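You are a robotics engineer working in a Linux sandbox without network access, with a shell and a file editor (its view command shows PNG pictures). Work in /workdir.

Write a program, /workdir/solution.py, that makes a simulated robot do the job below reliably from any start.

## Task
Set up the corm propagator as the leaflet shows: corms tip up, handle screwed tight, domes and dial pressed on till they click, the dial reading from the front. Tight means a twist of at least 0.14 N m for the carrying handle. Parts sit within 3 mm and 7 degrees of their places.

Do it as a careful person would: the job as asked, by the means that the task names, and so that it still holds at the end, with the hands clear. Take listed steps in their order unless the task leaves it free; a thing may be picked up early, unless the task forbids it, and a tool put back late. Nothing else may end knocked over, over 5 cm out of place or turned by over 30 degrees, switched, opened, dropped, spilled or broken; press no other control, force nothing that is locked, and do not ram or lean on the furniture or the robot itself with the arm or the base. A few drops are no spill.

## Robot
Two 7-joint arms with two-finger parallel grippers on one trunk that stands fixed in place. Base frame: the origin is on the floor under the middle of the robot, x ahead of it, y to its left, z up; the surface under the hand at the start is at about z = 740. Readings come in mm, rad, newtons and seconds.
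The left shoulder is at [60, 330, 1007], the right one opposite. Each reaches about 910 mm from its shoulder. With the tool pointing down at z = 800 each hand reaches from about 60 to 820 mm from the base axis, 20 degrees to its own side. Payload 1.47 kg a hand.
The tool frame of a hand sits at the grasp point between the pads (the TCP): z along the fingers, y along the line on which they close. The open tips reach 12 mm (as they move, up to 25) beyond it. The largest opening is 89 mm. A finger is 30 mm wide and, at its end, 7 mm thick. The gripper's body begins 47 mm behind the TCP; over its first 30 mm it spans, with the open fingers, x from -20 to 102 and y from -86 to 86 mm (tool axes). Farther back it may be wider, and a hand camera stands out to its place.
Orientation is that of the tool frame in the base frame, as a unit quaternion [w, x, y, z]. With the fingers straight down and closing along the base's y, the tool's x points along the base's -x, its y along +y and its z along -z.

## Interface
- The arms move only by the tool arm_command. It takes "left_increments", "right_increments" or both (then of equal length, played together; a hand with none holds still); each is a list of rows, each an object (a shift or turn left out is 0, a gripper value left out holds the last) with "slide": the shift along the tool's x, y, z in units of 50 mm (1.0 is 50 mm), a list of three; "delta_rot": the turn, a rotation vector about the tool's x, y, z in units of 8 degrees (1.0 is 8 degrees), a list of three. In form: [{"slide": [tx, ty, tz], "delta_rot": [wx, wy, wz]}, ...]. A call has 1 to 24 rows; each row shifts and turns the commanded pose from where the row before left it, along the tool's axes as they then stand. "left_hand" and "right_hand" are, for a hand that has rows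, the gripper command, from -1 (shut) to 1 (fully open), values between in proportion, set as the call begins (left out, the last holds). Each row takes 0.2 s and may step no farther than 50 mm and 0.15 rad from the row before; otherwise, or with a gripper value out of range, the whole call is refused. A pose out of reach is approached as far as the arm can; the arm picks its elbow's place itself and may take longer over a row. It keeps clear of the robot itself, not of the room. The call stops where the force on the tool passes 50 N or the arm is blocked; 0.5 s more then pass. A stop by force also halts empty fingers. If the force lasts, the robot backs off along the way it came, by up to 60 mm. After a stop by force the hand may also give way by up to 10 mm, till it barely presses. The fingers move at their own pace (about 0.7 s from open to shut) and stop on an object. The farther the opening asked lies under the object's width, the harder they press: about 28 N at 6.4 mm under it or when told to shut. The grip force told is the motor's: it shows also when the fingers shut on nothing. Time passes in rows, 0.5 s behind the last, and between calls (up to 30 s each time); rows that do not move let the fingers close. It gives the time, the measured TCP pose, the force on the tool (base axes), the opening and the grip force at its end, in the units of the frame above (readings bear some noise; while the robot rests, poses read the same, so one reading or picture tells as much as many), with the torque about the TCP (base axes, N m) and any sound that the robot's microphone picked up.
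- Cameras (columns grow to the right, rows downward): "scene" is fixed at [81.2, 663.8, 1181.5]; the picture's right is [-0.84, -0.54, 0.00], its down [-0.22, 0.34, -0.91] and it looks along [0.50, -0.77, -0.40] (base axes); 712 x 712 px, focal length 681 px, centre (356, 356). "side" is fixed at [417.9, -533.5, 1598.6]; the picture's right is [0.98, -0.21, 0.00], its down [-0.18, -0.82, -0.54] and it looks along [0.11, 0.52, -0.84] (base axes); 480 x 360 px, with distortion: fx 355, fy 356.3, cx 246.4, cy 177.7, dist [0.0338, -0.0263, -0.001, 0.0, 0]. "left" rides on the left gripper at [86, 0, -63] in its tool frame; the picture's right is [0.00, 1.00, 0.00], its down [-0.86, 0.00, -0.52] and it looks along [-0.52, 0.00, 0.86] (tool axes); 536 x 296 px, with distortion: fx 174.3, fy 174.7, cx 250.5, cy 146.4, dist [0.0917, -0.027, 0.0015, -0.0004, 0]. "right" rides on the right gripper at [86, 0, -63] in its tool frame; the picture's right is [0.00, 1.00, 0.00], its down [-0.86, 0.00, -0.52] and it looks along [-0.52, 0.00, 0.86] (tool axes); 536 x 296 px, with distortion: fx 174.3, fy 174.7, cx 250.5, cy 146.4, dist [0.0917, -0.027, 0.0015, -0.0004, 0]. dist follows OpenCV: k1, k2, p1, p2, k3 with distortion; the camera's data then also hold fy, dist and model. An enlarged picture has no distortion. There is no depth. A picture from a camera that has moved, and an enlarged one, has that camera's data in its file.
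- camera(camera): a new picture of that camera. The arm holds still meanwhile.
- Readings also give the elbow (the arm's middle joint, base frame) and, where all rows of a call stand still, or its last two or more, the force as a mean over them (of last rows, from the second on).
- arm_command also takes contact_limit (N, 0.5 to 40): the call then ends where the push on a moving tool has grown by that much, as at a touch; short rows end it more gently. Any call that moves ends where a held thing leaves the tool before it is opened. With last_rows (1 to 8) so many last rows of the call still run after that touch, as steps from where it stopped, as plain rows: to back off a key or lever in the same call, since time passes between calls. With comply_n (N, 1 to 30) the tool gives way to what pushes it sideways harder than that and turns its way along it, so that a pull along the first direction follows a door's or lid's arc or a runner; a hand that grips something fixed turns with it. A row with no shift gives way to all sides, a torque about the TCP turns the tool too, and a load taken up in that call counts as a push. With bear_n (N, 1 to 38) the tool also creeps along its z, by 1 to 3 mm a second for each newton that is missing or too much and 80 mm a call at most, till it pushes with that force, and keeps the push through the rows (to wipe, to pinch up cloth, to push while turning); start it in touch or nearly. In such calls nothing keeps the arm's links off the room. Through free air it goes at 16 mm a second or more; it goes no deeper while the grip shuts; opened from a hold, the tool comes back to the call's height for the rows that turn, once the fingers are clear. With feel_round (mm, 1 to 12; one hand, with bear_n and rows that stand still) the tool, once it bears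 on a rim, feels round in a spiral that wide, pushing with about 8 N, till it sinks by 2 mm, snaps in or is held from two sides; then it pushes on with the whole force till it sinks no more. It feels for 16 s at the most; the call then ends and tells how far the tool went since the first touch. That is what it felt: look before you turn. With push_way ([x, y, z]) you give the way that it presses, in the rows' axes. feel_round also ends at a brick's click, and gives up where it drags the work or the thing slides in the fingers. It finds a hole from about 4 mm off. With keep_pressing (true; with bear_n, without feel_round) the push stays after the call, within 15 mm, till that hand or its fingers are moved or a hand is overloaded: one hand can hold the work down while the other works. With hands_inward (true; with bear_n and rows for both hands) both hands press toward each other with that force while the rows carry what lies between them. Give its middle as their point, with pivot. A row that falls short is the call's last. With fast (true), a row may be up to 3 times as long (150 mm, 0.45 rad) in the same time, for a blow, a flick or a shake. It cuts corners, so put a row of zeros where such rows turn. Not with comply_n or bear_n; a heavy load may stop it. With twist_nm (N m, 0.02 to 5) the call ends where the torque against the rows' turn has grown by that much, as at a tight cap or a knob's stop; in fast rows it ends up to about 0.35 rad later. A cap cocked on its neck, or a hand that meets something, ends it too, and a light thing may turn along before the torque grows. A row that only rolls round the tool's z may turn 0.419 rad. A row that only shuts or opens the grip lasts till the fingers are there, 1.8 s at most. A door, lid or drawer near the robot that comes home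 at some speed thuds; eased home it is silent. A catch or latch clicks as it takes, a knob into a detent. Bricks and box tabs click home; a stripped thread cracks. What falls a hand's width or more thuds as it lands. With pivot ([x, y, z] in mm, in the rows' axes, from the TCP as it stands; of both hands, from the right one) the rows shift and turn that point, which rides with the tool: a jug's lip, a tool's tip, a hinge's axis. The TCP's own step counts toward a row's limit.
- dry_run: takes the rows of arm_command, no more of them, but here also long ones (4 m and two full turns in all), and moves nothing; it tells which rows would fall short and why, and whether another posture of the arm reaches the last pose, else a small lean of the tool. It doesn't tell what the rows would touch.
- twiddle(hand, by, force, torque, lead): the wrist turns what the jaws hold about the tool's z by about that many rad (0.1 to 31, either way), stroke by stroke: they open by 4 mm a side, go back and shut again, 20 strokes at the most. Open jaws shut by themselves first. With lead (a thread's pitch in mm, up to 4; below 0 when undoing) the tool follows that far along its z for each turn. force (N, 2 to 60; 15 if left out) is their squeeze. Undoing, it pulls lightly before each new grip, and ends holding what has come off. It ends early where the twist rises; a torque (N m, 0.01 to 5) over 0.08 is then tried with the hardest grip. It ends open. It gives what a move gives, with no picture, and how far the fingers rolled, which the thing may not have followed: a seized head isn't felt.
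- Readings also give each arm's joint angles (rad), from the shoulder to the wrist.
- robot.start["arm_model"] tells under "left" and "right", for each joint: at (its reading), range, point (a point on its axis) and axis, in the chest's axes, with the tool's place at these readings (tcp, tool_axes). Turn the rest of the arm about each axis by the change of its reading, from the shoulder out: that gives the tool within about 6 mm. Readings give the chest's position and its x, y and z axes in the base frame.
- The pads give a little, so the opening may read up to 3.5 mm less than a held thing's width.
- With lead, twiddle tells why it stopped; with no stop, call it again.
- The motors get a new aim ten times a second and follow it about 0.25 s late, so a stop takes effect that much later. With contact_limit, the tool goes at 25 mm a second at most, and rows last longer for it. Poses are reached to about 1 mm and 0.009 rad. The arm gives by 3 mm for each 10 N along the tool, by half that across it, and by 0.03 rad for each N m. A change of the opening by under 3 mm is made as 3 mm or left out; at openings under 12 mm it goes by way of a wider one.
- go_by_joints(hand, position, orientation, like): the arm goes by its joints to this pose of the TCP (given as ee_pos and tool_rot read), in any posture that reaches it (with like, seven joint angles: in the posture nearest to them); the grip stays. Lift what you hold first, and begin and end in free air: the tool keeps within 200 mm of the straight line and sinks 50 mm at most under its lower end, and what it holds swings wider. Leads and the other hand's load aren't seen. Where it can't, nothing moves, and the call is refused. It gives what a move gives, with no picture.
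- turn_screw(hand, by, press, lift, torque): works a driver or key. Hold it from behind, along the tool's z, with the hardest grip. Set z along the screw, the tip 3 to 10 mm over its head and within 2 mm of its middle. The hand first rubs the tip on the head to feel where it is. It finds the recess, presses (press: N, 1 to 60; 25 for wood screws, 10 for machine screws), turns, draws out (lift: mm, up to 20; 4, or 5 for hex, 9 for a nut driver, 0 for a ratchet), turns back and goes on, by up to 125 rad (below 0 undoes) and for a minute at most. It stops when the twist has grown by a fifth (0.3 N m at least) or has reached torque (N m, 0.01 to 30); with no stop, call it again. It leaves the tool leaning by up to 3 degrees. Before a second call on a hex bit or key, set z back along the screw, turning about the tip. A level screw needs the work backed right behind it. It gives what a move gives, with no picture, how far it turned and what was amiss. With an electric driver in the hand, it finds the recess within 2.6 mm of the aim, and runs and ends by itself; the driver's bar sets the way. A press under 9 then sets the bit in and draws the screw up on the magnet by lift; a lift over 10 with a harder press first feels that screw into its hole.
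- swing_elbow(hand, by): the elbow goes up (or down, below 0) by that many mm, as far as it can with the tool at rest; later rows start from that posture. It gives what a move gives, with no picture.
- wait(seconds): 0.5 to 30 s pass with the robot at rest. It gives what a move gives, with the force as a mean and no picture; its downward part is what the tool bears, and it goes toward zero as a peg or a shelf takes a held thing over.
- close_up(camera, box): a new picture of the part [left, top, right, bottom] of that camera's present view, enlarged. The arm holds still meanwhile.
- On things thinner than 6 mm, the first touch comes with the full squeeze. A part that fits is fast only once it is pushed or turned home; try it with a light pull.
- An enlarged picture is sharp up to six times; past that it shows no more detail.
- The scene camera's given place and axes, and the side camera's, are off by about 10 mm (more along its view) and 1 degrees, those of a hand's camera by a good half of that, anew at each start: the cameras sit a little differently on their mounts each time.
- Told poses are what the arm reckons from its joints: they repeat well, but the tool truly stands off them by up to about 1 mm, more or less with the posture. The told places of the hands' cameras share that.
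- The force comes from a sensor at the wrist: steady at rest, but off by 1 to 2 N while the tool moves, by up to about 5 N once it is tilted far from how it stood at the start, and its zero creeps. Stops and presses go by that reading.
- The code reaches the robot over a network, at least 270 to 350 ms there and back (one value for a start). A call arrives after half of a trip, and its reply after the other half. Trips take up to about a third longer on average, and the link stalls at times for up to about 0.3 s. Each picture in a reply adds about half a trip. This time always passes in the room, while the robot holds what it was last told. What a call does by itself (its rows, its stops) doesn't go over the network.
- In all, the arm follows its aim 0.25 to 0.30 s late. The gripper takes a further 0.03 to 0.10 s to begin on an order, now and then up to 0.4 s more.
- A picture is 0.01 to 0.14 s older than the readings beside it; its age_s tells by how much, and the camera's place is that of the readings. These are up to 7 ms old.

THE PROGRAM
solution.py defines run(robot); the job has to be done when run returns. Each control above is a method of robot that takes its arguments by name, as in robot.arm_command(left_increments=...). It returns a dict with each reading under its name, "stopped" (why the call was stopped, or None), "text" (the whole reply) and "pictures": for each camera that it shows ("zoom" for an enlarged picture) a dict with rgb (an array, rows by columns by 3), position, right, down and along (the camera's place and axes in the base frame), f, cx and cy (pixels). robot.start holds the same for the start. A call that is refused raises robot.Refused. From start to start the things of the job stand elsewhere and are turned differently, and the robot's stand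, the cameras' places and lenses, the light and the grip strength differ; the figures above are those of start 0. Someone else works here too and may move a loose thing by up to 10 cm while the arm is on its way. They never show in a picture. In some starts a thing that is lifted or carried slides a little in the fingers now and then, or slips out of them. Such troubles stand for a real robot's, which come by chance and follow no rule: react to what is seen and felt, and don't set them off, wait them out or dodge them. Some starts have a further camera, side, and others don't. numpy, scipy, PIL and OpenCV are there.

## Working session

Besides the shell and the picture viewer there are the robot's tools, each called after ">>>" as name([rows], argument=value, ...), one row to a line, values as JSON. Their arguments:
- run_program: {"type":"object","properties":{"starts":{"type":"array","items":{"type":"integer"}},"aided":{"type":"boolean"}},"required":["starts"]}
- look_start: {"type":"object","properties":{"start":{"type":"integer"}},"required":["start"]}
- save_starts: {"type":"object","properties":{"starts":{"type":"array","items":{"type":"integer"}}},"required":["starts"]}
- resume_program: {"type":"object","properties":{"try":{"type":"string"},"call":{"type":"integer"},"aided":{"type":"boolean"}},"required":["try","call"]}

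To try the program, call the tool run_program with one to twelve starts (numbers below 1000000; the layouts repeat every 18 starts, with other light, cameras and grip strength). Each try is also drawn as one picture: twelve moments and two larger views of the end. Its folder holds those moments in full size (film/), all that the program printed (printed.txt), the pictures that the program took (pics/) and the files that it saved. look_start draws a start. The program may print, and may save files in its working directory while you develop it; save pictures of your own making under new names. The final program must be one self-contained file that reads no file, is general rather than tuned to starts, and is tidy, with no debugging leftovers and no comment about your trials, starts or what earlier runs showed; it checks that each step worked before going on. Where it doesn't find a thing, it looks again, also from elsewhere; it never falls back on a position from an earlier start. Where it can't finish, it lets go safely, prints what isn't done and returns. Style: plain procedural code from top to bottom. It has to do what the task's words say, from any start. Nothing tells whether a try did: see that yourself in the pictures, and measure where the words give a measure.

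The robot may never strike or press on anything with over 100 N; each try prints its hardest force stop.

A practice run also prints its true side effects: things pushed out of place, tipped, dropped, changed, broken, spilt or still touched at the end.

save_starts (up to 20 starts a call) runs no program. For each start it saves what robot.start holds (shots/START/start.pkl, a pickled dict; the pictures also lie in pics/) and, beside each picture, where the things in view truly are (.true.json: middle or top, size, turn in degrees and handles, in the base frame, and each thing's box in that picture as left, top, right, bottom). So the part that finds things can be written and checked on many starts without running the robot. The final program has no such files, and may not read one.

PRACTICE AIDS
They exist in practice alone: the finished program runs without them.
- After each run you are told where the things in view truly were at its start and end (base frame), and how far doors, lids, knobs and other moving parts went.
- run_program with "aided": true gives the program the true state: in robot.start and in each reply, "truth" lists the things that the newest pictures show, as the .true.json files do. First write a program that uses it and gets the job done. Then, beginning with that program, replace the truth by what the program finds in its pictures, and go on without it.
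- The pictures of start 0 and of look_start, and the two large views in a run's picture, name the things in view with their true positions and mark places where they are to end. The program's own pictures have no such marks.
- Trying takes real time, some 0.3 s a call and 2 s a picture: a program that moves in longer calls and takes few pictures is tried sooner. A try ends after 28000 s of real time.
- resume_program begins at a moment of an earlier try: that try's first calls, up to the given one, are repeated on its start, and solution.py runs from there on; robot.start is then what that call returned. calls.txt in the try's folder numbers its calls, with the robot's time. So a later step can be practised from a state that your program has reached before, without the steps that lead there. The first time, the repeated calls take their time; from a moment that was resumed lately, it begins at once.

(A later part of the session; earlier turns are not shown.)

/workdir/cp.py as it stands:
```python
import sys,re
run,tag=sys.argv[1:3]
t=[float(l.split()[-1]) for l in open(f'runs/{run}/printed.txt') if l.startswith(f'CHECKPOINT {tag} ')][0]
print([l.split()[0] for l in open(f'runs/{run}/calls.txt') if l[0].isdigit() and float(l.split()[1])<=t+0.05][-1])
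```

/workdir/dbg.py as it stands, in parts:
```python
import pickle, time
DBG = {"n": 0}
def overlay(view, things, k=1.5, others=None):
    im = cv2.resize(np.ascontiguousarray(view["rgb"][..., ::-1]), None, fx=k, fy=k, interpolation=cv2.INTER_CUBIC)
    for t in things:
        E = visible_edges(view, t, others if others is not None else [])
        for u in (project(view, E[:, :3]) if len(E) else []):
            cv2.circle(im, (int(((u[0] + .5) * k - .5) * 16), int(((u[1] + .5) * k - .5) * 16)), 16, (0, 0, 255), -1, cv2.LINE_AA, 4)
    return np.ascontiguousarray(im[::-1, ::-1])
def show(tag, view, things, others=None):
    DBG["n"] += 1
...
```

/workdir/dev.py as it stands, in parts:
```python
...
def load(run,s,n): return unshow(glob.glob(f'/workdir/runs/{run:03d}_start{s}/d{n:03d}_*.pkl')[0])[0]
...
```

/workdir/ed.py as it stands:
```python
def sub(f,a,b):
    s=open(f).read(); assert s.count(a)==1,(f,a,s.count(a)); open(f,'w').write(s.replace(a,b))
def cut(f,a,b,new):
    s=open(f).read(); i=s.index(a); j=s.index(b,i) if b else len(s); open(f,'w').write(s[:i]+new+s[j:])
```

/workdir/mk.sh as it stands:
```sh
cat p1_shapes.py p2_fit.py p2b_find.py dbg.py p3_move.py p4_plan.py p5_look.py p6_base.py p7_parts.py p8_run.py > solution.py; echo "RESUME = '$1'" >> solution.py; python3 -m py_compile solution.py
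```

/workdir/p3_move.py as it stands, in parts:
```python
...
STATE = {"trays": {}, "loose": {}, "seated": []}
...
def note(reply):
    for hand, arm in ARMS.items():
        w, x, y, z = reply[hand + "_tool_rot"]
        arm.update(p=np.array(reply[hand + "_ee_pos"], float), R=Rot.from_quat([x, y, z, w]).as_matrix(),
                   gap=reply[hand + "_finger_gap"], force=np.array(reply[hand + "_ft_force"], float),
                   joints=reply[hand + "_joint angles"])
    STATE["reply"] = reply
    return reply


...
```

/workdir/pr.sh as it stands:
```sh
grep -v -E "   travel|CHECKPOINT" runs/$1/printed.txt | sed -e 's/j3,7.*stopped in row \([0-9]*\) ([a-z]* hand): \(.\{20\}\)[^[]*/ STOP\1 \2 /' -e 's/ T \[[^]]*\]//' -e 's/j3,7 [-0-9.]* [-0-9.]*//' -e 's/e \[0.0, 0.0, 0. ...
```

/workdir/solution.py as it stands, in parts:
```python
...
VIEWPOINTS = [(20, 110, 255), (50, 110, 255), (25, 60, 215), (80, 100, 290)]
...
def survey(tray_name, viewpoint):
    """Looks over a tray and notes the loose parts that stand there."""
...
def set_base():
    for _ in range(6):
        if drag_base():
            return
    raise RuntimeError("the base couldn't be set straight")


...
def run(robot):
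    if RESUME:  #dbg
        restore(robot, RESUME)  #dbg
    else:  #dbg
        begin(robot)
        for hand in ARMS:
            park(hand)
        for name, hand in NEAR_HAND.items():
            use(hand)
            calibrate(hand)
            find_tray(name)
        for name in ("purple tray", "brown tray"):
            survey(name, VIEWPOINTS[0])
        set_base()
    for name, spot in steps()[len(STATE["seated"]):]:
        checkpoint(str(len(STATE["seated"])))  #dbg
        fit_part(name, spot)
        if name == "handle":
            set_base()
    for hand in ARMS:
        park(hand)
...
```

>>> run_program(starts=[18,19,20,22,23,31], aided=true)

```text
start 18: the program crashed; ended at 71 s after 37 calls; force stops 0; side effects: prop base is still touched; picture: runs/025_start18/film.png
truly, at the start (base frame, mm): propagator base middle [578.0, -25.0, 756.0], turned 28.0 degrees; green cup middle [578.0, 317.0, 762.0], turned -90.0 degrees; dark corm middle [487.0, 350.0, 761.0], turned -90.0 degrees; black corm label middle [460.0, -235.0, 769.0], turned -90.0 degrees; green cup middle [578.0, 227.0, 762.0], turned -90.0 degrees; pale corm middle [486.0, 298.0, 761.0], turned -90.0 degrees; white corm label middle [503.0, -235.0, 769.0], turned -90.0 degrees; green cup middle [661.0, 316.0, 762.0], turned -90.0 degrees; dark corm middle [486.0, 194.0, 761.0], turned -90.0 degrees; black corm label middle [460.0, -300.0, 769.0], turned -90.0 degrees; green cup middle [684.0, 238.0, 762.0], turned -108.0 degrees; pale corm middle [486.0, 246.0, 761.0], turned -90.0 degrees; white corm label middle [503.0, -300.0, 769.0], turned -90.0 degrees; clear dome middle [577.0, -265.0, 770.0], turned -90.0 degrees; clear dome middle [577.0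, -355.0, 770.0], turned -90.0 degrees; clear dome middle [675.0, -248.0, 770.0], turned -169.0 degrees
truly, at the end (base frame, mm): propagator base middle [578.0, -25.0, 756.0], turned 28.0 degrees; green cup middle [578.0, 317.0, 762.0], turned -90.0 degrees; dark corm middle [487.0, 350.0, 761.0], turned -90.0 degrees; black corm label middle [460.0, -235.0, 769.0], turned -90.0 degrees; green cup middle [578.0, 227.0, 762.0], turned -90.0 degrees; pale corm middle [486.0, 298.0, 761.0], turned -90.0 degrees; white corm label middle [503.0, -235.0, 769.0], turned -90.0 degrees; green cup middle [661.0, 316.0, 762.0], turned -90.0 degrees; dark corm middle [486.0, 194.0, 761.0], turned -90.0 degrees; black corm label middle [460.0, -300.0, 769.0], turned -90.0 degrees; green cup middle [684.0, 238.0, 762.0], turned -108.0 degrees; pale corm middle [486.0, 246.0, 761.0], turned -90.0 degrees; white corm label middle [503.0, -300.0, 769.0], turned -90.0 degrees; clear dome middle [577.0, -265.0, 770.0], turned -90.0 degrees; clear dome middle [577.0, -355.0, 770.0], turned -90.0 degrees; clear dome middle [675.0, -248.0, 770.0], turned -169.0 degrees
 gap 88.7 0.0 j3,7 -0.817 -2.194  []
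   travel 47.3 [458.7, -275.9, 1009.9] e [-0.3, -0.5, -0.1] yaw -17.6 F [-0.3, 0.1, 0.1] T [-0.01, -0.03, -0.02] gap 88.7 0.1 j3,7 -0.794 -2.203  []
   travel 49.5 [339.5, -430.8, 1009.7] e [-0.5, -0.8, -0.3] yaw -50.0 F [-0.4, 0.2, 0.2] T [-0.02, -0.07, 0.0] gap 88.7 0.0 j3,7 -0.74 -2.012  []
   travel 52.0 [458.3, 243.4, 1009.7] e [0.8, -0.2, -0.3] yaw 13.0 F [-0.4, 0.3, 0.3] T [-0.05, -0.04, -0.02] gap 88.7 0.0 j3,7 -0.262 -2.501  []
   travel 53.5 [457.9, 243.4, 993.8] e [0.4, -0.2, -1.2] yaw 13.0 F [-0.2, -0.1, 0.2] T [0.01, -0.03, -0.01] gap 88.7 0.1 j3,7 -0.265 -2.494  []
    pale corm [486. 298. 744.] 0.35 0.84 False 2
    pale corm [485. 246. 744.] 0.35 0.86 False 1
turning room 12.091757485270136
base from [578.  -24.6  27.8] to [500.   -0.6 -90. ] 31
drag 31 left [-100.   42.   16.] 180 0
   travel 62.4 [464.0, -21.0, 994.2] e [1.0, -0.3, -0.8] yaw 207.8 F [0.0, 0.0, -0.2] T [-0.01, 0.02, 0.0] gap 25.5 0.0 j3,7 0.054 1.206  []
   travel 64.4 [463.5, -21.0, 828.2] e [0.5, -0.3, -0.7] yaw 207.8 F [0.1, 0.2, 0.1] T [-0.04, 0.0, 0.0] gap 25.5 0.1 j3,7 0.056 1.218  []
see base [570.52, -11.73, 739.2] yaw 27.53 lean 0.00 match 1.00/250 moved [-0.5 -0.4  0.4]
   slot shut 71.0 [462.9, -20.7, 783.0] e [0.5, 0.0, -0.9] yaw 207.5 F [-0.9, 1.1, 0.9] T [-0.08, 0.26, -0.1] gap 10.7 28.2 j3,7 0.052 1.223  []
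Traceback (most recent call last):
  File "solution.py", line 1258, in run
    set_base()
    ~~~~~~~~^^
  File "solution.py", line 1231, in set_base
    if drag_base():
       ~~~~~~~~~^^
  File "solution.py", line 998, in drag_base
    follow(hand, [(p, yaw + whole + lead, tilt) for (p, yaw), lead in zip(grips, leads)])
    ~~~~~~^^^^^^^^^^^^^^^^^^^^^^^^^^^^^^^^^^^^^^^^^^^^^^^^^^^^^^^^^^^^^^^^^^^^^^^^^^^^^^^
  File "solution.py", line 592, in follow
    reply = note(STATE["robot"].arm_command(**{hand + "_increments": rows[first:first + 24]}, **options))
                 ~~~~~~~~~~~~~~~~~~~~~~~~~~^^^^^^^^^^^^^^^^^^^^^^^^^^^^^^^^^^^^^^^^^^^^^^^^^^^^^^^^^^^^^
Refused: row 9 steps farther than a row can; nothing moved

start 19: the program crashed; ended at 72 s after 37 calls; force stops 0; side effects: prop base is still touched; picture: runs/025_start19/film.png
truly, at the start (base frame, mm): propagator base middle [544.0, 86.0, 756.0], turned 82.0 degrees; green cup middle [527.0, 415.0, 762.0], turned -90.0 degrees; dark corm middle [435.0, 448.0, 761.0], turned -90.0 degrees; black corm label middle [410.0, -135.0, 769.0], turned -90.0 degrees; green cup middle [527.0, 325.0, 762.0], turned -90.0 degrees; pale corm middle [435.0, 396.0, 761.0], turned -90.0 degrees; white corm label middle [453.0, -135.0, 769.0], turned -90.0 degrees; green cup middle [610.0, 415.0, 762.0], turned -90.0 degrees; dark corm middle [435.0, 292.0, 761.0], turned -90.0 degrees; black corm label middle [410.0, -200.0, 769.0], turned -90.0 degrees; green cup middle [620.0, 346.0, 762.0], turned 5.0 degrees; pale corm middle [435.0, 344.0, 761.0], turned -90.0 degrees; white corm label middle [453.0, -200.0, 769.0], turned -90.0 degrees; clear dome middle [523.0, -181.0, 770.0], turned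 -69.0 degrees; clear dome middle [527.0, -255.0, 770.0], turned -90.0 degrees; clear dome middle [605.0, -156.0, 770.0], turned -15.0 degrees
truly, at the end (base frame, mm): propagator base middle [544.0, 86.0, 756.0], turned 82.0 degrees; green cup middle [527.0, 415.0, 762.0], turned -90.0 degrees; dark corm middle [435.0, 448.0, 761.0], turned -90.0 degrees; black corm label middle [410.0, -135.0, 769.0], turned -90.0 degrees; green cup middle [527.0, 325.0, 762.0], turned -90.0 degrees; pale corm middle [435.0, 396.0, 761.0], turned -90.0 degrees; white corm label middle [453.0, -135.0, 769.0], turned -90.0 degrees; green cup middle [610.0, 415.0, 762.0], turned -90.0 degrees; dark corm middle [435.0, 292.0, 761.0], turned -90.0 degrees; black corm label middle [410.0, -200.0, 769.0], turned -90.0 degrees; green cup middle [620.0, 346.0, 762.0], turned 5.0 degrees; pale corm middle [435.0, 344.0, 761.0], turned -90.0 degrees; white corm label middle [453.0, -200.0, 769.0], turned -90.0 degrees; clear dome middle [523.0, -181.0, 770.0], turned -69.0 degrees; clear dome middle [527.0, -255.0, 770.0], turned -90.0 degrees; clear dome middle [605.0, -156.0, 770.0], turned -15.0 degrees
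0, 0.2] yaw -5.1 F [-0.2, -0.1, -0.1] T [0.01, -0.03, 0.02] gap 88.8 0.1 j3,7 -0.248 -2.445  []
    dome [ 527. -254.  744.] 0.59 0.89 False 1
   travel 46.7 [403.6, -199.9, 1010.5] e [-0.1, -0.2, 0.5] yaw -5.1 F [-0.2, 0.0, -0.2] T [-0.01, -0.04, 0.01] gap 88.8 0.0 j3,7 -0.243 -2.452  []
   travel 49.4 [339.7, -430.4, 1010.5] e [-0.3, -0.4, 0.5] yaw -50.0 F [-0.1, 0.3, -0.3] T [-0.05, -0.01, 0.01] gap 88.8 0.0 j3,7 -0.496 -2.272  []
   travel 51.4 [413.6, 321.5, 1009.9] e [0.0, -0.6, -0.1] yaw 24.8 F [-0.1, -0.1, -0.1] T [0.01, 0.0, -0.01] gap 88.8 0.0 j3,7 -0.428 -2.309  []
   travel 52.9 [413.8, 321.5, 994.9] e [0.2, -0.6, -0.1] yaw 24.8 F [0.3, -0.4, 0.2] T [0.06, 0.04, 0.01] gap 88.8 0.2 j3,7 -0.44 -2.302  []
turning room 12.155163215859147
base from [543.6  86.3  82.1] to [500.   48.5 -90. ] 40
drag 40 left [-100.   42.   16.] 180 0
   travel 62.9 [474.0, -4.6, 994.4] e [0.5, 0.3, -0.6] yaw 262.1 F [0.2, 0.4, 0.1] T [-0.05, 0.02, 0.0] gap 25.6 0.1 j3,7 0.068 2.128  []
   travel 65.0 [473.8, -4.8, 828.7] e [0.3, 0.1, -0.2] yaw 262.1 F [0.1, 0.4, -0.4] T [-0.07, 0.01, -0.01] gap 25.6 0.0 j3,7 0.007 2.122  []
see base [528.9, 87.76, 739.55] yaw 82.02 lean 0.00 match 1.00/260 moved [ 0.1 -0.6  0.7]
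   slot shut 71.3 [473.8, -5.2, 783.5] e [0.4, 0.2, -0.4] yaw 262.0 F [0.1, 0.9, 0.0] T [-0.32, 0.07, -0.12] gap 10.8 27.8 j3,7 0.005 2.122  []
Traceback (most recent call last):
  File "solution.py", line 1258, in run
    set_base()
    ~~~~~~~~^^
  File "solution.py", line 1231, in set_base
    if drag_base():
       ~~~~~~~~~^^
  File "solution.py", line 998, in drag_base
    follow(hand, [(p, yaw + whole + lead, tilt) for (p, yaw), lead in zip(grips, leads)])
    ~~~~~~^^^^^^^^^^^^^^^^^^^^^^^^^^^^^^^^^^^^^^^^^^^^^^^^^^^^^^^^^^^^^^^^^^^^^^^^^^^^^^^
  File "solution.py", line 592, in follow
    reply = note(STATE["robot"].arm_command(**{hand + "_increments": rows[first:first + 24]}, **options))
                 ~~~~~~~~~~~~~~~~~~~~~~~~~~^^^^^^^^^^^^^^^^^^^^^^^^^^^^^^^^^^^^^^^^^^^^^^^^^^^^^^^^^^^^^
Refused: row 7 steps farther than a row can; nothing moved

start 20: the program ran to its end; ended at 1293 s after 581 calls; force stops 0; side effects: none; picture: runs/025_start20/film.png
truly, at the start (base frame, mm): propagator base middle [602.0, 18.0, 756.0], turned -92.0 degrees; green cup middle [561.0, 369.0, 762.0], turned -93.0 degrees; dark corm middle [471.0, 407.0, 761.0], turned -93.0 degrees; black corm label middle [460.0, -185.0, 769.0], turned -90.0 degrees; green cup middle [574.0, 245.0, 762.0], turned 79.0 degrees; pale corm middle [468.0, 355.0, 761.0], turned -93.0 degrees; white corm label middle [503.0, -185.0, 769.0], turned -90.0 degrees; green cup middle [644.0, 365.0, 762.0], turned -93.0 degrees; dark corm middle [463.0, 251.0, 761.0], turned -93.0 degrees; black corm label middle [460.0, -250.0, 769.0], turned -90.0 degrees; green cup middle [648.0, 224.0, 762.0], turned 101.0 degrees; pale corm middle [466.0, 303.0, 761.0], turned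 -93.0 degrees; white corm label middle [503.0, -250.0, 769.0], turned -90.0 degrees; clear dome middle [577.0, -215.0, 770.0], turned -90.0 degrees; clear dome middle [577.0, -305.0, 770.0], turned -90.0 degrees; clear dome middle [660.0, -215.0, 770.0], turned -90.0 degrees
truly, at the end (base frame, mm): propagator base middle [505.0, 1.0, 756.0], turned -90.0 degrees; green cup middle [562.0, -43.0, 774.0], turned 6.0 degrees; dark corm middle [478.0, 46.0, 798.0], turned 137.0 degrees; black corm label middle [561.0, 101.0, 781.0], turned -90.0 degrees; green cup middle [478.0, -45.0, 774.0], turned 108.0 degrees; pale corm middle [468.0, 355.0, 761.0], turned -93.0 degrees; white corm label middle [563.0, -100.0, 781.0], turned -90.0 degrees; green cup middle [562.0, 47.0, 774.0], turned 108.0 degrees; dark corm middle [562.0, 46.0, 798.0], turned -152.0 degrees; black corm label middle [476.0, 100.0, 781.0], turned -90.0 degrees; green cup middle [478.0, 46.0, 774.0], turned 81.0 degrees; pale corm middle [466.0, 303.0, 761.0], turned -93.0 degrees; white corm label middle [479.0, -100.0, 781.0], turned -90.0 degrees; clear dome middle [562.0, 47.0, 812.0], turned -119.0 degrees; clear dome middle [562.0, -43.0, 812.0], turned -131.0 degrees; clear dome middle [478.0, 46.0, 812.0], turned 20.0 degrees
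9.5 [478.0, -99.8, 994.8] e [-0.3, 0.4, -0.2] yaw -269.4 F [0.1, -0.5, 0.4] T [0.08, 0.01, -0.03] gap 16.0 0.0 j3,7 -0.113 2.066  []
   travel 1228.6 [455.4, -236.5, 995.3] e [-1.4, 0.7, 0.3] yaw -12.1 F [0.2, -0.2, -0.1] T [0.03, 0.02, -0.01] gap 88.8 0.1 j3,7 -0.393 -2.429  []
plan label 25.5 (array([ 459., -249.,  744.]), ('right', 0, np.float64(93.4280456245541), np.float64(90.43514905342245)))
   travel 1238.6 [458.2, -249.4, 994.7] e [-0.6, 0.1, -0.3] yaw -266.6 F [0.1, -0.4, 0.2] T [0.06, 0.01, -0.04] gap 15.7 0.0 j3,7 -0.08 1.728  []
   travel 1240.7 [457.0, -249.1, 842.4] e [-1.8, 0.4, -0.1] yaw -266.6 F [0.2, -0.6, 0.2] T [0.09, 0.03, -0.03] gap 15.7 0.0 j3,7 -0.073 1.71  []
hover black label 0.58 label [460.1, -249.55, 744.01] yaw 90.68 lean 0.00 match 1.00/186 moved [ 1.3 -0.1  0. ] TRUE-EST [-0.1, -0.4, -0.0] yaw -90.0 tilt 0
   shut 1252.4 [460.1, -249.7, 802.0] e [-0.0, -0.1, -0.5] yaw -269.3 F [0.0, -0.2, 0.4] T [0.04, 0.0, -0.03] gap 2.8 24.8 j3,7 -0.072 1.745  []
   travel 1256.5 [460.1, -249.6, 908.9] e [-0.0, -0.0, 0.1] yaw -269.3 F [-0.2, -0.3, 0.1] T [0.05, -0.03, -0.04] gap 2.8 24.6 j3,7 -0.066 1.766  []
   travel 1260.2 [478.0, 100.6, 907.8] e [1.3, -0.2, -1.0] yaw -269.6 F [0.2, -0.9, 0.1] T [0.14, 0.04, -0.03] gap 2.8 25.4 j3,7 0.197 2.424  []
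   travel 1262.0 [477.5, 101.0, 844.1] e [0.8, 0.2, -0.7] yaw -269.6 F [0.0, -0.5, 0.1] T [0.07, 0.01, -0.03] gap 2.8 24.7 j3,7 0.182 2.435  []
see base [520.7, 1.71, 739.46] yaw -89.25 lean 0.00 match 0.75/463 moved [ 1.3  0.7 -0.3]
carried label [477.2, 101.67, 786.1] yaw 91.15 lean 0.00 match 0.94/45 slid [-0.5  0.1  0. ] TRUE-EST [-0.3, -0.1, -0.1] yaw -90.0 tilt 0
near base [520.04, 1.13, 739.36] yaw -89.25 lean 0.00 match 0.98/33 off [-0.7 -0.6 -0.1] TRUE-EST [-15.0, -0.1, 16.6] yaw -90.0 tilt 0
   lower [ 0.6 -0.1  0. ] 1276.1 [477.5, 100.3, 814.0] e [0.0, 0.0, 0.0] yaw -269.6 F [-0.2, -0.1, 1.0] T [-0.01, 0.0, -0.02] gap 2.8 24.8 j3,7 0.171 2.438 stopped in row 19 (right hand): the force on the tool changed by as much as was asked; the []
DONE black label label [476.49, 101.15, 755.29] yaw -88.00 lean 1.20 match 0.69/73 off [-0.9 -0.  -0.2] twist 0.0 TRUE-EST [-0.9, -1.5, 0.7] yaw -90.0 tilt 4
   travel 1284.1 [477.2, 100.2, 1009.9] e [-0.3, -0.1, -0.1] yaw -269.6 F [0.1, -0.2, 0.2] T [0.03, 0.03, -0.03] gap 16.0 0.0 j3,7 0.178 2.407  []
   travel 1292.3 [339.7, -429.7, 1009.3] e [-0.3, 0.3, -0.7] yaw -50.0 F [0.2, -0.5, 0.4] T [0.08, 0.05, -0.03] gap 16.0 0.0 j3,7 -0.635 -2.142  []

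start 22: the program crashed; ended at 1272 s after 574 calls; force stops 0; side effects: prop label a is still touched; picture: runs/025_start22/film.png
truly, at the start (base frame, mm): propagator base middle [740.0, -29.0, 756.0], turned -90.0 degrees; green cup middle [674.0, 311.0, 762.0], turned -87.0 degrees; dark corm middle [581.0, 338.0, 761.0], turned -87.0 degrees; black corm label middle [560.0, -235.0, 769.0], turned -90.0 degrees; green cup middle [679.0, 221.0, 762.0], turned -87.0 degrees; pale corm middle [584.0, 286.0, 761.0], turned -87.0 degrees; white corm label middle [603.0, -235.0, 769.0], turned -90.0 degrees; green cup middle [757.0, 315.0, 762.0], turned -87.0 degrees; dark corm middle [590.0, 183.0, 761.0], turned -87.0 degrees; black corm label middle [560.0, -300.0, 769.0], turned -90.0 degrees; green cup middle [762.0, 226.0, 762.0], turned -87.0 degrees; pale corm middle [587.0, 235.0, 761.0], turned -87.0 degrees; white corm label middle [603.0, -300.0, 769.0], turned -90.0 degrees; clear dome middle [677.0, -265.0, 770.0], turned -90.0 degrees; clear dome middle [677.0, -355.0, 770.0], turned -90.0 degrees; clear dome middle [760.0, -265.0, 770.0], turned -90.0 degrees
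truly, at the end (base frame, mm): propagator base middle [608.0, -3.0, 756.0], turned -91.0 degrees; green cup middle [665.0, -48.0, 774.0], turned -117.0 degrees; dark corm middle [583.0, 42.0, 798.0], turned -86.0 degrees; black corm label middle [668.0, 96.0, 801.0], turned -91.0 degrees; green cup middle [667.0, 41.0, 774.0], turned 132.0 degrees; pale corm middle [665.0, -48.0, 798.0], turned 71.0 degrees; white corm label middle [664.0, -104.0, 781.0], turned -91.0 degrees; green cup middle [583.0, 43.0, 774.0], turned -137.0 degrees; dark corm middle [667.0, 41.0, 798.0], turned -159.0 degrees; black corm label middle [562.0, -300.0, 769.0], turned -90.0 degrees; green cup middle [582.0, -48.0, 774.0], turned -26.0 degrees; pale corm middle [581.0, -47.0, 798.0], turned -27.0 degrees; white corm label middle [605.0, -300.0, 769.0], turned -90.0 degrees; clear dome middle [665.0, -48.0, 812.0], turned -81.0 degrees; clear dome middle [582.0, -48.0, 812.0], turned 0.0 degrees; clear dome middle [667.0, 41.0, 812.0], turned -65.0 degrees
26, 740.9] yaw -91.02 lean 0.00 match 0.82/340 moved [0.  0.  0.1]
carried label [667.85, 96.58, 787.4] yaw 89.54 lean 0.21 match 0.86/47 slid [ 0.8 -0.1 -0.2] TRUE-EST [0.3, -0.4, -3.4] yaw -91.0 tilt 2
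near base [623.76, -3.35, 740.87] yaw -91.02 lean 0.00 match 0.97/40 off [-0.3 -1.1 -0. ] TRUE-EST [-15.8, 0.4, 15.1] yaw -91.0 tilt 0
   lower [-0.1  0.2  3.1] 1244.9 [667.4, 95.2, 820.3] e [0.0, 0.0, 0.0] yaw -271.1 F [0.4, -0.7, 1.0] T [0.09, 0.04, 0.01] gap 2.9 25.0 j3,7 0.03 2.049 stopped in row 17 (right hand): the force on the tool changed by as much as was asked; the []
   lower [0.4 0.5 3. ] 1247.4 [667.9, 95.5, 820.2] e [0.5, 0.3, 7.0] yaw -271.1 F [-2.6, -2.8, 8.7] T [-0.04, 0.19, 0.02] gap 3.3 24.8 j3,7 0.03 2.049  []
   travel 1252.8 [657.8, 89.0, 905.2] e [-0.3, 0.4, 0.1] yaw -271.1 F [0.3, -0.9, 0.4] T [0.11, 0.04, 0.0] gap 2.9 25.0 j3,7 0.023 2.077  []
   travel 1254.2 [657.8, 89.0, 905.3] e [-0.2, -0.2, 0.2] yaw -270.9 F [0.3, -0.8, 0.4] T [0.1, 0.04, 0.0] gap 2.9 25.4 j3,7 0.023 2.077  []
   travel 1255.9 [667.8, 96.1, 849.4] e [-0.0, 0.0, 0.3] yaw -270.9 F [0.2, -0.9, 0.4] T [0.13, 0.02, 0.0] gap 2.9 24.4 j3,7 0.023 2.063  []
see base [624.03, -2.47, 740.94] yaw -91.03 lean 0.00 match 0.82/339 moved [-0.  -0.2  0. ]
carried label [667.73, 94.68, 788.19] yaw 89.32 lean 0.22 match 0.84/56 slid [ 2.2  0.1 -0.6] TRUE-EST [0.3, -0.0, -3.2] yaw -91.0 tilt 2
near base [623.67, -3.7, 740.89] yaw -91.03 lean 0.00 match 1.00/39 off [-0.4 -1.2 -0. ] TRUE-EST [-15.7, 0.7, 15.1] yaw -91.0 tilt 0
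   lower [-0.2  0.6  3.4] 1266.4 [667.2, 95.2, 820.6] e [0.0, 0.0, 0.0] yaw -271.1 F [0.5, -0.7, 1.0] T [0.1, 0.05, 0.01] gap 2.9 24.5 j3,7 0.024 2.047 stopped in row 17 (right hand): the force on the tool changed by as much as was asked; the []
   lower [0.  0.7 3.4] 1268.7 [667.6, 95.3, 820.6] e [0.0, 0.0, 0.0] yaw -271.1 F [0.2, -0.7, 1.0] T [0.06, 0.07, 0.01] gap 2.9 25.4 j3,7 0.024 2.047 stopped in row 7 (right hand): the force on the tool changed by as much as was asked; the  []
Traceback (most recent call last):
  File "solution.py", line 1261, in run
    fit_part(name, spot)
    ~~~~~~~~^^^^^^^^^^^^
  File "solution.py", line 1215, in fit_part
    raise RuntimeError("the %s didn't go in" % name)
RuntimeError: the black label didn't go in

start 23: the program crashed; ended at 459 s after 170 calls; force stops 0; side effects: none; picture: runs/025_start23/film.png
truly, at the start (base frame, mm): propagator base middle [676.0, 135.0, 756.0], turned -84.0 degrees; green cup middle [677.0, 465.0, 762.0], turned -90.0 degrees; dark corm middle [585.0, 498.0, 761.0], turned -90.0 degrees; black corm label middle [560.0, -85.0, 769.0], turned -90.0 degrees; green cup middle [677.0, 375.0, 762.0], turned -90.0 degrees; pale corm middle [585.0, 446.0, 761.0], turned -90.0 degrees; white corm label middle [603.0, -85.0, 769.0], turned -90.0 degrees; green cup middle [760.0, 465.0, 762.0], turned -90.0 degrees; dark corm middle [585.0, 342.0, 761.0], turned -90.0 degrees; black corm label middle [560.0, -150.0, 769.0], turned -90.0 degrees; green cup middle [781.0, 325.0, 762.0], turned -28.0 degrees; pale corm middle [585.0, 394.0, 761.0], turned -90.0 degrees; white corm label middle [603.0, -150.0, 769.0], turned -90.0 degrees; clear dome middle [685.0, -103.0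, 770.0], turned -77.0 degrees; clear dome middle [677.0, -205.0, 770.0], turned -90.0 degrees; clear dome middle [760.0, -115.0, 770.0], turned -90.0 degrees
truly, at the end (base frame, mm): propagator base middle [570.0, 99.0, 756.0], turned -91.0 degrees; green cup middle [628.0, 143.0, 774.0], turned 100.0 degrees; dark corm middle [585.0, 498.0, 761.0], turned -90.0 degrees; black corm label middle [560.0, -85.0, 769.0], turned -90.0 degrees; green cup middle [627.0, 53.0, 774.0], turned 9.0 degrees; pale corm middle [585.0, 446.0, 761.0], turned -90.0 degrees; white corm label middle [603.0, -85.0, 769.0], turned -90.0 degrees; green cup middle [760.0, 465.0, 762.0], turned -90.0 degrees; dark corm middle [585.0, 342.0, 761.0], turned -90.0 degrees; black corm label middle [560.0, -150.0, 769.0], turned -90.0 degrees; green cup middle [781.0, 325.0, 762.0], turned -28.0 degrees; pale corm middle [585.0, 394.0, 761.0], turned -90.0 degrees; white corm label middle [603.0, -150.0, 769.0], turned -90.0 degrees; clear dome middle [685.0, -103.0, 770.0], turned -77.0 degrees; clear dome middle [677.0, -205.0, 770.0], turned -90.0 degrees; clear dome middle [760.0, -115.0, 770.0], turned -90.0 degrees
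143.5, 829.4] e [0.3, 0.5, 1.1] yaw 229.4 F [-0.4, -0.6, -0.4] T [0.09, -0.08, 0.02] gap 46.5 27.8 j3,7 -1.143 0.62  ['hardest press of base, trunk or arm so far: 74 N']
see base [586.25, 97.8, 739.67] yaw -90.50 lean 0.00 match 0.79/264 moved [ 0.3 -0.9  0.1]
carried cup [628.64, 143.18, 782.81] yaw -80.57 lean 0.36 match 0.98/155 slid [-0.5  0.2 -0. ] TRUE-EST [-0.7, 0.2, 0.3] yaw 100.0 tilt 0
near base [586.49, 97.8, 739.63] yaw -90.50 lean 0.00 match 0.68/126 off [ 0.2  0.  -0. ] TRUE-EST [-16.5, 1.2, 16.4] yaw -91.0 tilt 0
   lower [-0.2 -0.1 -0.2] 443.8 [628.4, 142.1, 802.5] e [0.0, 0.0, 0.0] yaw 229.3 F [-0.1, -0.3, 0.1] T [0.07, -0.05, 0.01] gap 46.5 27.3 j3,7 -1.103 0.611 stopped in row 15 (left hand): the force on the tool changed by as much as was asked; the  ['hardest press of base, trunk or arm so far: 74 N']
DONE cup cup [629.35, 142.32, 756.36] yaw -90.50 lean 0.42 match 0.97/188 off [ 0.7 -0.1  0.7] twist 0.0 TRUE-EST [-1.2, 0.7, -0.4] yaw 100.0 tilt 0
CHECKPOINT 4 448.8
===== cup [ 45. -42.  16.] 448.8
   travel 451.4 [628.3, 142.8, 1010.4] e [-0.1, 0.7, 0.4] yaw 229.3 F [-0.2, -0.3, 0.0] T [0.06, -0.03, 0.02] gap 61.9 0.0 j3,7 -1.25 0.763  ['hardest press of base, trunk or arm so far: 74 N']
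   travel 458.3 [339.5, 430.1, 1009.1] e [-0.5, 0.1, -0.9] yaw 50.0 F [-0.5, -0.7, -0.3] T [0.11, -0.08, 0.01] gap 61.9 0.0 j3,7 -2.852 -2.794  ['hardest press of base, trunk or arm so far: 74 N']
Traceback (most recent call last):
  File "solution.py", line 1261, in run
    fit_part(name, spot)
    ~~~~~~~~^^^^^^^^^^^^
  File "solution.py", line 1201, in fit_part
    survey(tray, viewpoint)
    ~~~~~~^^^^^^^^^^^^^^^^^
  File "solution.py", line 889, in survey
    use(hand)
    ~~~^^^^^^
  File "solution.py", line 744, in use
    park(hand)
    ~~~~^^^^^^
  File "solution.py", line 735, in park
    note(STATE["robot"].go_by_joints(hand=hand, position=p.tolist(), orientation=[w, x, y, z], like=like))
         ~~~~~~~~~~~~~~~~~~~~~~~~~~~^^^^^^^^^^^^^^^^^^^^^^^^^^^^^^^^^^^^^^^^^^^^^^^^^^^^^^^^^^^^^^^^^^^^^
Refused: it found no way there; nothing moved

start 31: the program ran to its end; ended at 1314 s after 585 calls; force stops 0; side effects: none; picture: runs/025_start31/film.png
truly, at the start (base frame, mm): propagator base middle [640.0, 84.0, 756.0], turned -98.0 degrees; green cup middle [626.0, 410.0, 762.0], turned -88.0 degrees; dark corm middle [533.0, 440.0, 761.0], turned -88.0 degrees; black corm label middle [510.0, -135.0, 769.0], turned -90.0 degrees; green cup middle [625.0, 297.0, 762.0], turned 114.0 degrees; pale corm middle [535.0, 388.0, 761.0], turned -88.0 degrees; white corm label middle [553.0, -135.0, 769.0], turned -90.0 degrees; green cup middle [709.0, 412.0, 762.0], turned -88.0 degrees; dark corm middle [538.0, 284.0, 761.0], turned -88.0 degrees; black corm label middle [510.0, -200.0, 769.0], turned -90.0 degrees; green cup middle [733.0, 338.0, 762.0], turned -112.0 degrees; pale corm middle [536.0, 336.0, 761.0], turned -88.0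 degrees; white corm label middle [553.0, -200.0, 769.0], turned -90.0 degrees; clear dome middle [627.0, -165.0, 770.0], turned -90.0 degrees; clear dome middle [627.0, -255.0, 770.0], turned -90.0 degrees; clear dome middle [710.0, -165.0, 770.0], turned -90.0 degrees
truly, at the end (base frame, mm): propagator base middle [524.0, 47.0, 756.0], turned -90.0 degrees; green cup middle [497.0, 2.0, 774.0], turned -19.0 degrees; dark corm middle [498.0, 92.0, 798.0], turned 153.0 degrees; black corm label middle [581.0, 146.0, 781.0], turned -90.0 degrees; green cup middle [582.0, 2.0, 774.0], turned -85.0 degrees; pale corm middle [497.0, 3.0, 798.0], turned -110.0 degrees; white corm label middle [580.0, -52.0, 781.0], turned -90.0 degrees; green cup middle [581.0, 92.0, 774.0], turned 163.0 degrees; dark corm middle [581.0, 92.0, 798.0], turned -157.0 degrees; black corm label middle [497.0, 147.0, 781.0], turned -90.0 degrees; green cup middle [498.0, 92.0, 774.0], turned -160.0 degrees; pale corm middle [582.0, 2.0, 798.0], turned 52.0 degrees; white corm label middle [497.0, -53.0, 781.0], turned -90.0 degrees; clear dome middle [582.0, 2.0, 812.0], turned -90.0 degrees; clear dome middle [498.0, 92.0, 812.0], turned 20.0 degrees; clear dome middle [581.0, 92.0, 812.0], turned -120.0 degrees
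.8
   travel 1238.5 [498.4, -53.6, 994.9] e [0.7, -0.1, -0.1] yaw -269.5 F [-0.9, 0.3, 0.1] T [-0.11, -0.15, 0.0] gap 16.1 0.0 j3,7 0.209 2.15  []
   travel 1247.7 [505.3, -195.3, 995.0] e [0.0, 0.3, 0.0] yaw -7.8 F [-0.9, 0.2, 0.2] T [-0.08, -0.15, 0.0] gap 88.8 0.0 j3,7 0.173 -2.641  []
plan label 25.6 (array([ 509., -200.,  744.]), ('right', 0, np.float64(94.59673951102323), np.float64(90.33923326180413)))
   travel 1257.9 [508.5, -199.8, 995.1] e [-0.4, -0.1, 0.1] yaw -265.4 F [-0.8, 0.7, 0.3] T [-0.16, -0.14, 0.0] gap 16.3 0.1 j3,7 0.192 1.773  []
   travel 1259.9 [507.9, -200.5, 842.6] e [-1.0, -0.8, 0.1] yaw -265.4 F [-0.6, 0.1, 0.6] T [-0.08, -0.1, 0.0] gap 16.3 0.1 j3,7 0.185 1.808  []
hover black label 0.81 label [510.13, -199.95, 744.0] yaw 90.55 lean 0.00 match 0.99/187 moved [ 1.2 -0.2  0. ] TRUE-EST [-0.1, -0.0, -0.0] yaw -90.0 tilt 0
   shut 1273.3 [510.0, -200.1, 802.8] e [-0.1, -0.1, 0.3] yaw -269.4 F [-0.8, 0.2, 0.7] T [-0.1, -0.18, 0.0] gap 2.8 24.8 j3,7 0.166 1.895  []
   travel 1277.7 [510.1, -199.4, 940.6] e [-0.0, 0.6, 0.0] yaw -269.4 F [-0.7, 0.6, 0.6] T [-0.16, -0.12, 0.0] gap 2.8 24.9 j3,7 0.175 1.85  []
   travel 1281.3 [497.8, 146.9, 940.0] e [1.3, 0.1, -0.6] yaw -269.7 F [-0.6, 0.4, 0.5] T [-0.12, -0.12, 0.0] gap 2.8 25.4 j3,7 0.358 2.508  []
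   travel 1283.4 [497.5, 147.2, 843.9] e [1.0, 0.4, -0.7] yaw -269.7 F [-1.0, 0.5, 0.4] T [-0.15, -0.16, 0.0] gap 2.8 24.9 j3,7 0.325 2.525  []
see base [540.26, 47.51, 739.26] yaw -89.46 lean 0.00 match 0.82/450 moved [1.2 0.1 0.5]
carried label [497.23, 147.87, 785.11] yaw 90.77 lean 0.11 match 0.94/46 slid [-0.4  0.  -0. ] TRUE-EST [-0.2, 0.6, -0.1] yaw -90.0 tilt 0
near base [539.73, 47.05, 739.24] yaw -89.46 lean 0.00 match 1.00/45 off [-0.5 -0.5 -0. ] TRUE-EST [-15.7, -0.1, 16.8] yaw -90.0 tilt 0
   lower [0.2 0.2 0.3] 1297.7 [497.2, 146.6, 815.1] e [0.0, 0.0, 0.0] yaw -269.6 F [-1.2, 0.4, 0.8] T [-0.11, -0.21, 0.01] gap 2.8 24.1 j3,7 0.342 2.545 stopped in row 19 (right hand): the force on the tool changed by as much as was asked; the []
DONE black label label [496.25, 147.44, 755.22] yaw -89.84 lean 0.64 match 1.00/90 off [-1.1  0.3 -0. ] twist 0.0 TRUE-EST [0.5, -0.6, 0.8] yaw -90.0 tilt 0
   travel 1305.7 [496.4, 146.4, 1010.0] e [-0.8, -0.2, 0.0] yaw -269.6 F [-0.7, 0.3, 0.6] T [-0.11, -0.12, 0.01] gap 16.1 0.0 j3,7 0.339 2.489  []
   travel 1313.9 [338.1, -430.7, 1009.4] e [-1.9, -0.7, -0.6] yaw -50.0 F [-1.2, 0.5, 0.3] T [-0.13, -0.19, 0.0] gap 16.1 0.0 j3,7 -0.456 -2.306  []
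```

```bash
cd /workdir; grep -l "hardest press" runs/025*/printed.txt; grep -E "^   |=====" runs/025_start23/printed.txt | sed -e 's/ e \[[^]]*\]//' -e 's/ F \[[^]]*\]//' -e 's/ T \[[^]]*\]//' -e 's/stopped in row.*the \[/[/' -e 's/of base, trunk or arm so far//' | cut -c1-130 | tail -n 42
```

```text
runs/025_start23/printed.txt
===== cup [45. 42. 16.] 343.9
   travel 346.7 [496.5, 97.3, 1004.9] yaw -31.5 gap 46.5 0.1 j3,7 0.525 -1.682  ['hardest press : 74 N']
   travel 350.6 [346.0, -433.4, 1009.9] yaw -50.0 gap 46.5 0.1 j3,7 -0.11 -2.552  ['hardest press : 74 N']
   travel 353.1 [567.7, 366.3, 1007.8] yaw 28.3 gap 88.8 0.1 j3,7 -0.623 -2.62  ['hardest press : 74 N']
   travel 354.5 [566.9, 366.1, 993.2] yaw 28.3 gap 88.8 0.1 j3,7 -0.621 -2.62  ['hardest press : 74 N']
    pale corm [586. 446. 744.] 0.31 0.83 False 2
    pale corm [586. 394. 744.] 0.30 0.90 False 1
   travel 357.7 [678.6, 375.0, 991.8] yaw 30.0 gap 61.6 0.0 j3,7 -0.572 -2.838  ['hardest press : 74 N']
   travel 359.8 [676.7, 373.6, 827.0] yaw 30.0 gap 61.6 0.0 j3,7 -0.506 -2.897  ['hardest press : 74 N']
   shut 372.6 [677.7, 375.4, 790.8] yaw 30.0 gap 46.5 27.9 j3,7 -0.489 -2.925  ['hardest press : 74 N']
   travel 376.8 [678.2, 376.7, 932.2] yaw 30.0 gap 46.5 28.1 j3,7 -0.569 -2.861  ['hardest press : 74 N']
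   travel 380.9 [627.0, 52.4, 935.1] yaw 129.2 gap 46.5 28.1 j3,7 -0.733 -0.663  ['hardest press : 74 N']
   travel 382.9 [626.4, 52.0, 831.0] yaw 129.2 gap 46.5 27.9 j3,7 -0.705 -0.703  ['hardest press : 74 N']
   lower [ 0.3 -0.2  0. ] 393.8 [628.4, 52.8, 802.8] yaw 128.9 gap 46.5 27.5 j3,7 -0.709 -0.724 stopped in row 15 (left hand): the
===== cup [-45.  42.  16.] 398.9
   travel 401.6 [627.4, 53.9, 995.6] yaw 128.9 gap 61.9 0.0 j3,7 -0.752 -0.642  ['hardest press : 74 N']
   travel 405.6 [565.7, 367.0, 994.4] yaw 28.3 gap 88.8 0.0 j3,7 -0.824 -2.594  ['hardest press : 74 N']
    pale corm [586. 446. 744.] 0.31 0.84 False 1
   travel 408.8 [676.9, 465.6, 995.0] yaw 40.0 gap 61.9 0.2 j3,7 -0.812 -2.889  ['hardest press : 74 N']
   travel 410.8 [676.9, 465.4, 830.3] yaw 40.0 gap 61.9 0.0 j3,7 -0.735 -2.978  ['hardest press : 74 N']
   shut 420.6 [678.3, 465.7, 790.7] yaw 40.0 gap 46.5 27.8 j3,7 -0.644 -2.971  ['hardest press : 74 N']
   travel 424.1 [678.2, 466.0, 836.5] yaw 40.0 gap 46.5 28.1 j3,7 -0.67 -2.939  ['hardest press : 74 N']
   travel 431.4 [628.5, 142.8, 837.5] yaw 229.4 gap 46.5 28.1 j3,7 -1.155 0.627  ['hardest press : 74 N']
   travel 432.8 [628.5, 143.5, 829.4] yaw 229.4 gap 46.5 27.8 j3,7 -1.143 0.62  ['hardest press : 74 N']
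   lower [-0.2 -0.1 -0.2] 443.8 [628.4, 142.1, 802.5] yaw 229.3 gap 46.5 27.3 j3,7 -1.103 0.611 stopped in row 15 (left hand): the
===== cup [ 45. -42.  16.] 448.8
   travel 451.4 [628.3, 142.8, 1010.4] yaw 229.3 gap 61.9 0.0 j3,7 -1.25 0.763  ['hardest press : 74 N']
   travel 458.3 [339.5, 430.1, 1009.1] yaw 50.0 gap 61.9 0.0 j3,7 -2.852 -2.794  ['hardest press : 74 N']
    fit_part(name, spot)
    ~~~~~~~~^^^^^^^^^^^^
    survey(tray, viewpoint)
    ~~~~~~^^^^^^^^^^^^^^^^^
    use(hand)
    ~~~^^^^^^
    park(hand)
    ~~~~^^^^^^
    note(STATE["robot"].go_by_joints(hand=hand, position=p.tolist(), orientation=[w, x, y, z], like=like))
         ~~~~~~~~~~~~~~~~~~~~~~~~~~~^^^^^^^^^^^^^^^^^^^^^^^^^^^^^^^^^^^^^^^^^^^^^^^^^^^^^^^^^^^^^^^^^^^^^
           ~~~~~~~~~~~~^^
```

View /workdir/runs/025_start23/film.png

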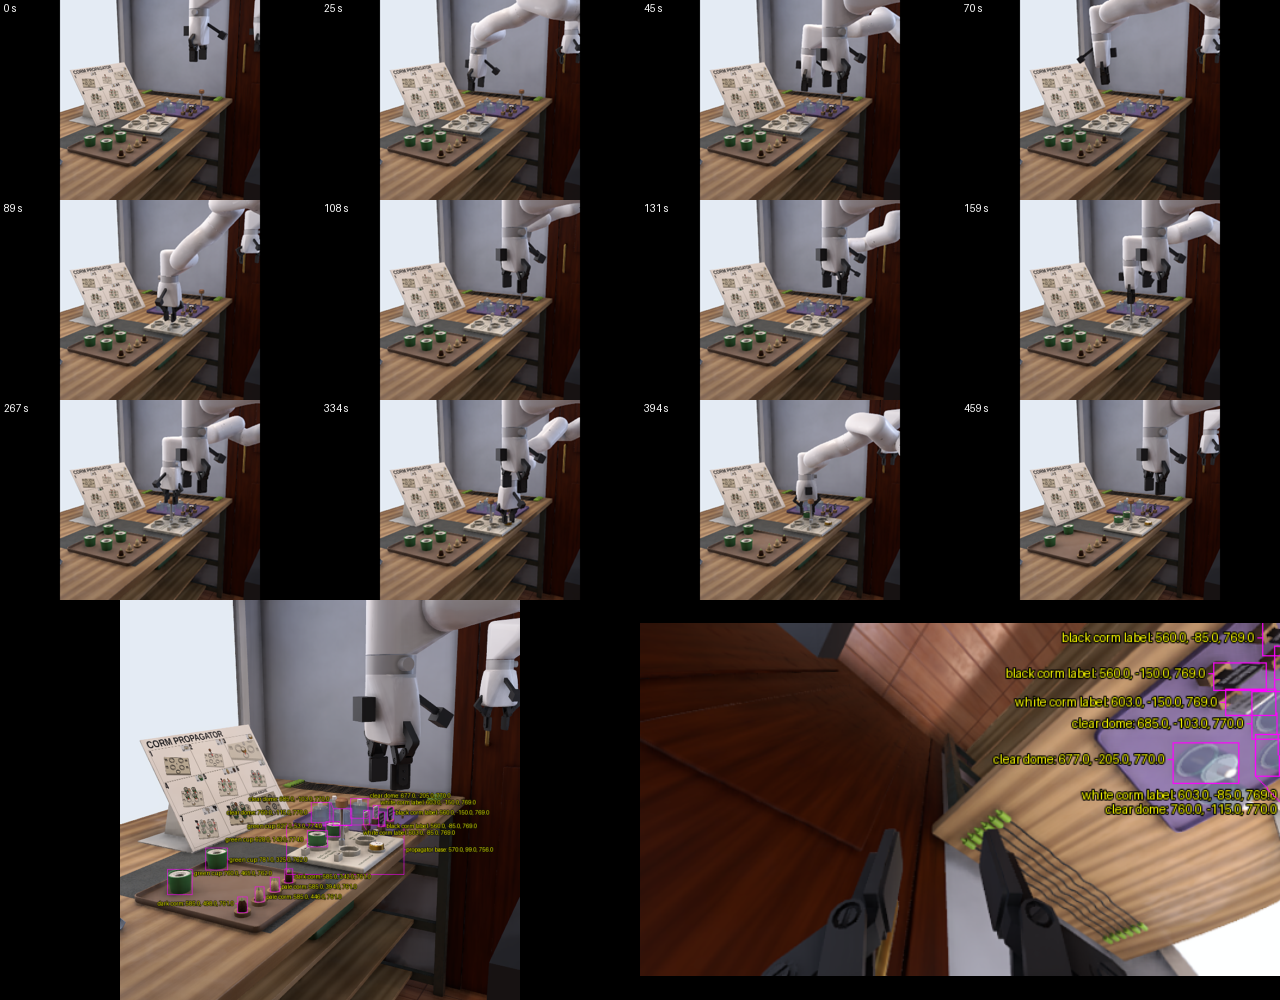

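```bash
cd /workdir && n=$(grep -n "hardest press" runs/025_start23/printed.txt | head -1 | cut -d: -f1); head -n $((n+2)) runs/025_start23/printed.txt | grep -E "^   |=====|drag" | sed -e 's/ T \[[^]]*\]//' -e 's/stopped in row.*the \[/[/' -e 's/of base, trunk or arm so far//' | cut -c1-170 | tail -n 26; python3 - <<'E'
import pickle
s=pickle.load(open('shots/0/start.pkl','rb'))
for h in ('left','right'):
    m=s['arm_model'][h]; print(h, m if not isinstance(m,dict) else {k:(v if k!='joints' else None) for k,v in m.items()})
    for j in (m['joints'] if isinstance(m,dict) and 'joints' in m else []): print(j)
E
```

```text
   travel 51.0 [552.8, -151.8, 1049.7] e [-0.6, 0.0, -0.3] yaw -4.3 F [0.1, -0.5, 0.2] gap 88.8 0.1 j3,7 -0.855 -2.649  ['hardest press : 74 N']
   travel 52.6 [553.2, -151.2, 994.6] e [-0.2, 0.6, -0.4] yaw -4.3 F [-0.1, -0.2, 0.2] gap 88.8 0.0 j3,7 -0.843 -2.66  ['hardest press : 74 N']
    dome [ 760. -115.  744.] 0.62 0.86 False 2
left {'at': [0.69412, -0.24382, -0.23841, 2.00678, -0.05812, 1.372, -2.66634], 'range': [[-3.05433, 3.05433], [-2.02458, 2.05949], [-3.05433, 3.05433], [-0.05236, 3.15905], [-3.05433, 3.05433], [-1.65806, 3.10669], [-3.05433, 3.05433]], 'point': [[60.0, 330.0, 0.0], [60.0, 330.0, 0.0], [5.6, 375.2, 284.3], [51.6, 353.1, 296.7], [366.0, 196.9, 305.0], [366.0, 196.9, 305.0], [433.7, 162.1, 208.0]], 'axis': [[0.0, 0.0, -1.0], [0.6397, 0.7686, 0.0], [0.1855, -0.1544, -0.9704], [0.4455, 0.8935, -0.057], [-0.8723, 0.4475, 0.1972], [0.4565, 0.8897, 0.0], [-0.0003, 0.0002, 1.0]], 'slides': [False, False, False, False, False, False, False], 'tcp': [433.7, 162.1, 58.2], 'tool_axes': [[-1.0, -0.0012, -0.0003], [-0.0012, 1.0, -0.0002], [0.0003, -0.0002, -1.0]]}
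right {'at': [1.02154, -0.47508, -0.37053, 2.11045, -0.16546, 1.47568, -2.43822], 'range': [[-3.05433, 3.05433], [-2.02458, 2.05949], [-3.05433, 3.05433], [-0.05236, 3.15905], [-3.05433, 3.05433], [-1.65806, 3.10669], [-3.05433, 3.05433]], 'point': [[60.0, -330.0, 0.0], [60.0, -330.0, 0.0], [-10.0, -444.3, 260.6], [29.0, -417.1, 282.9], [302.6, -201.6, 327.8], [302.6, -201.6, 327.8], [360.7, -152.1, 231.1]], 'axis': [[0.0, 0.0, 1.0], [-0.8529, 0.5221, 0.0], [-0.2388, -0.3901, 0.8893], [-0.6268, 0.7613, 0.1657], [0.759, 0.6447, -0.0912], [-0.6473, 0.7622, 0.0016], [0.0019, 0.0037, -1.0]], 'slides': [False, False, False, False, False, False, False], 'tcp': [361.0, -151.5, 81.3], 'tool_axes': [[-1.0, -0.0007, -0.0019], [-0.0007, 1.0, 0.0037], [0.0019, 0.0037, -1.0]]}
```

```bash
cd /workdir && python3 - <<'E'
from ed import *
s=open('dbg.py').read()
s=s.replace('DBG = {"n": 0}','''DBG = {"n": 0}
import builtins
def print(*a):
    with open("log.txt", "a") as f: builtins.print(*a, file=f)
def trace(r):
    press = [l for l in r["text"].split("\\n") if "hardest press" in l or "heard" in l]
    with open("trace.txt", "a") as f:
        builtins.print(r["time_s"], *[(h, r[h + "_ee_pos"], r[h + "_elbow"], r[h + "_joint angles"]) for h in ("left", "right")], press, file=f)''')
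open('dbg.py','w').write(s)
sub('p3_move.py','''    STATE["reply"] = reply
''','''    STATE["reply"] = reply
    trace(reply)  #dbg
''')
E
sed -i 's#runs/$1/printed.txt#runs/$1/log.txt#' pr.sh; sed -i 's#printed.txt#log.txt#' cp.py; sh mk.sh; sed -i 's/^        set_base()\n    for name, spot/X/' solution.py; python3 - <<'E'
s=open('/workdir/solution.py').read().replace('''            survey(name, VIEWPOINTS[0])
        set_base()''','''            survey(name, VIEWPOINTS[0])
        return''')
open('/workdir/solution.py','w').write(s)
E
```

```text
(no output)
```

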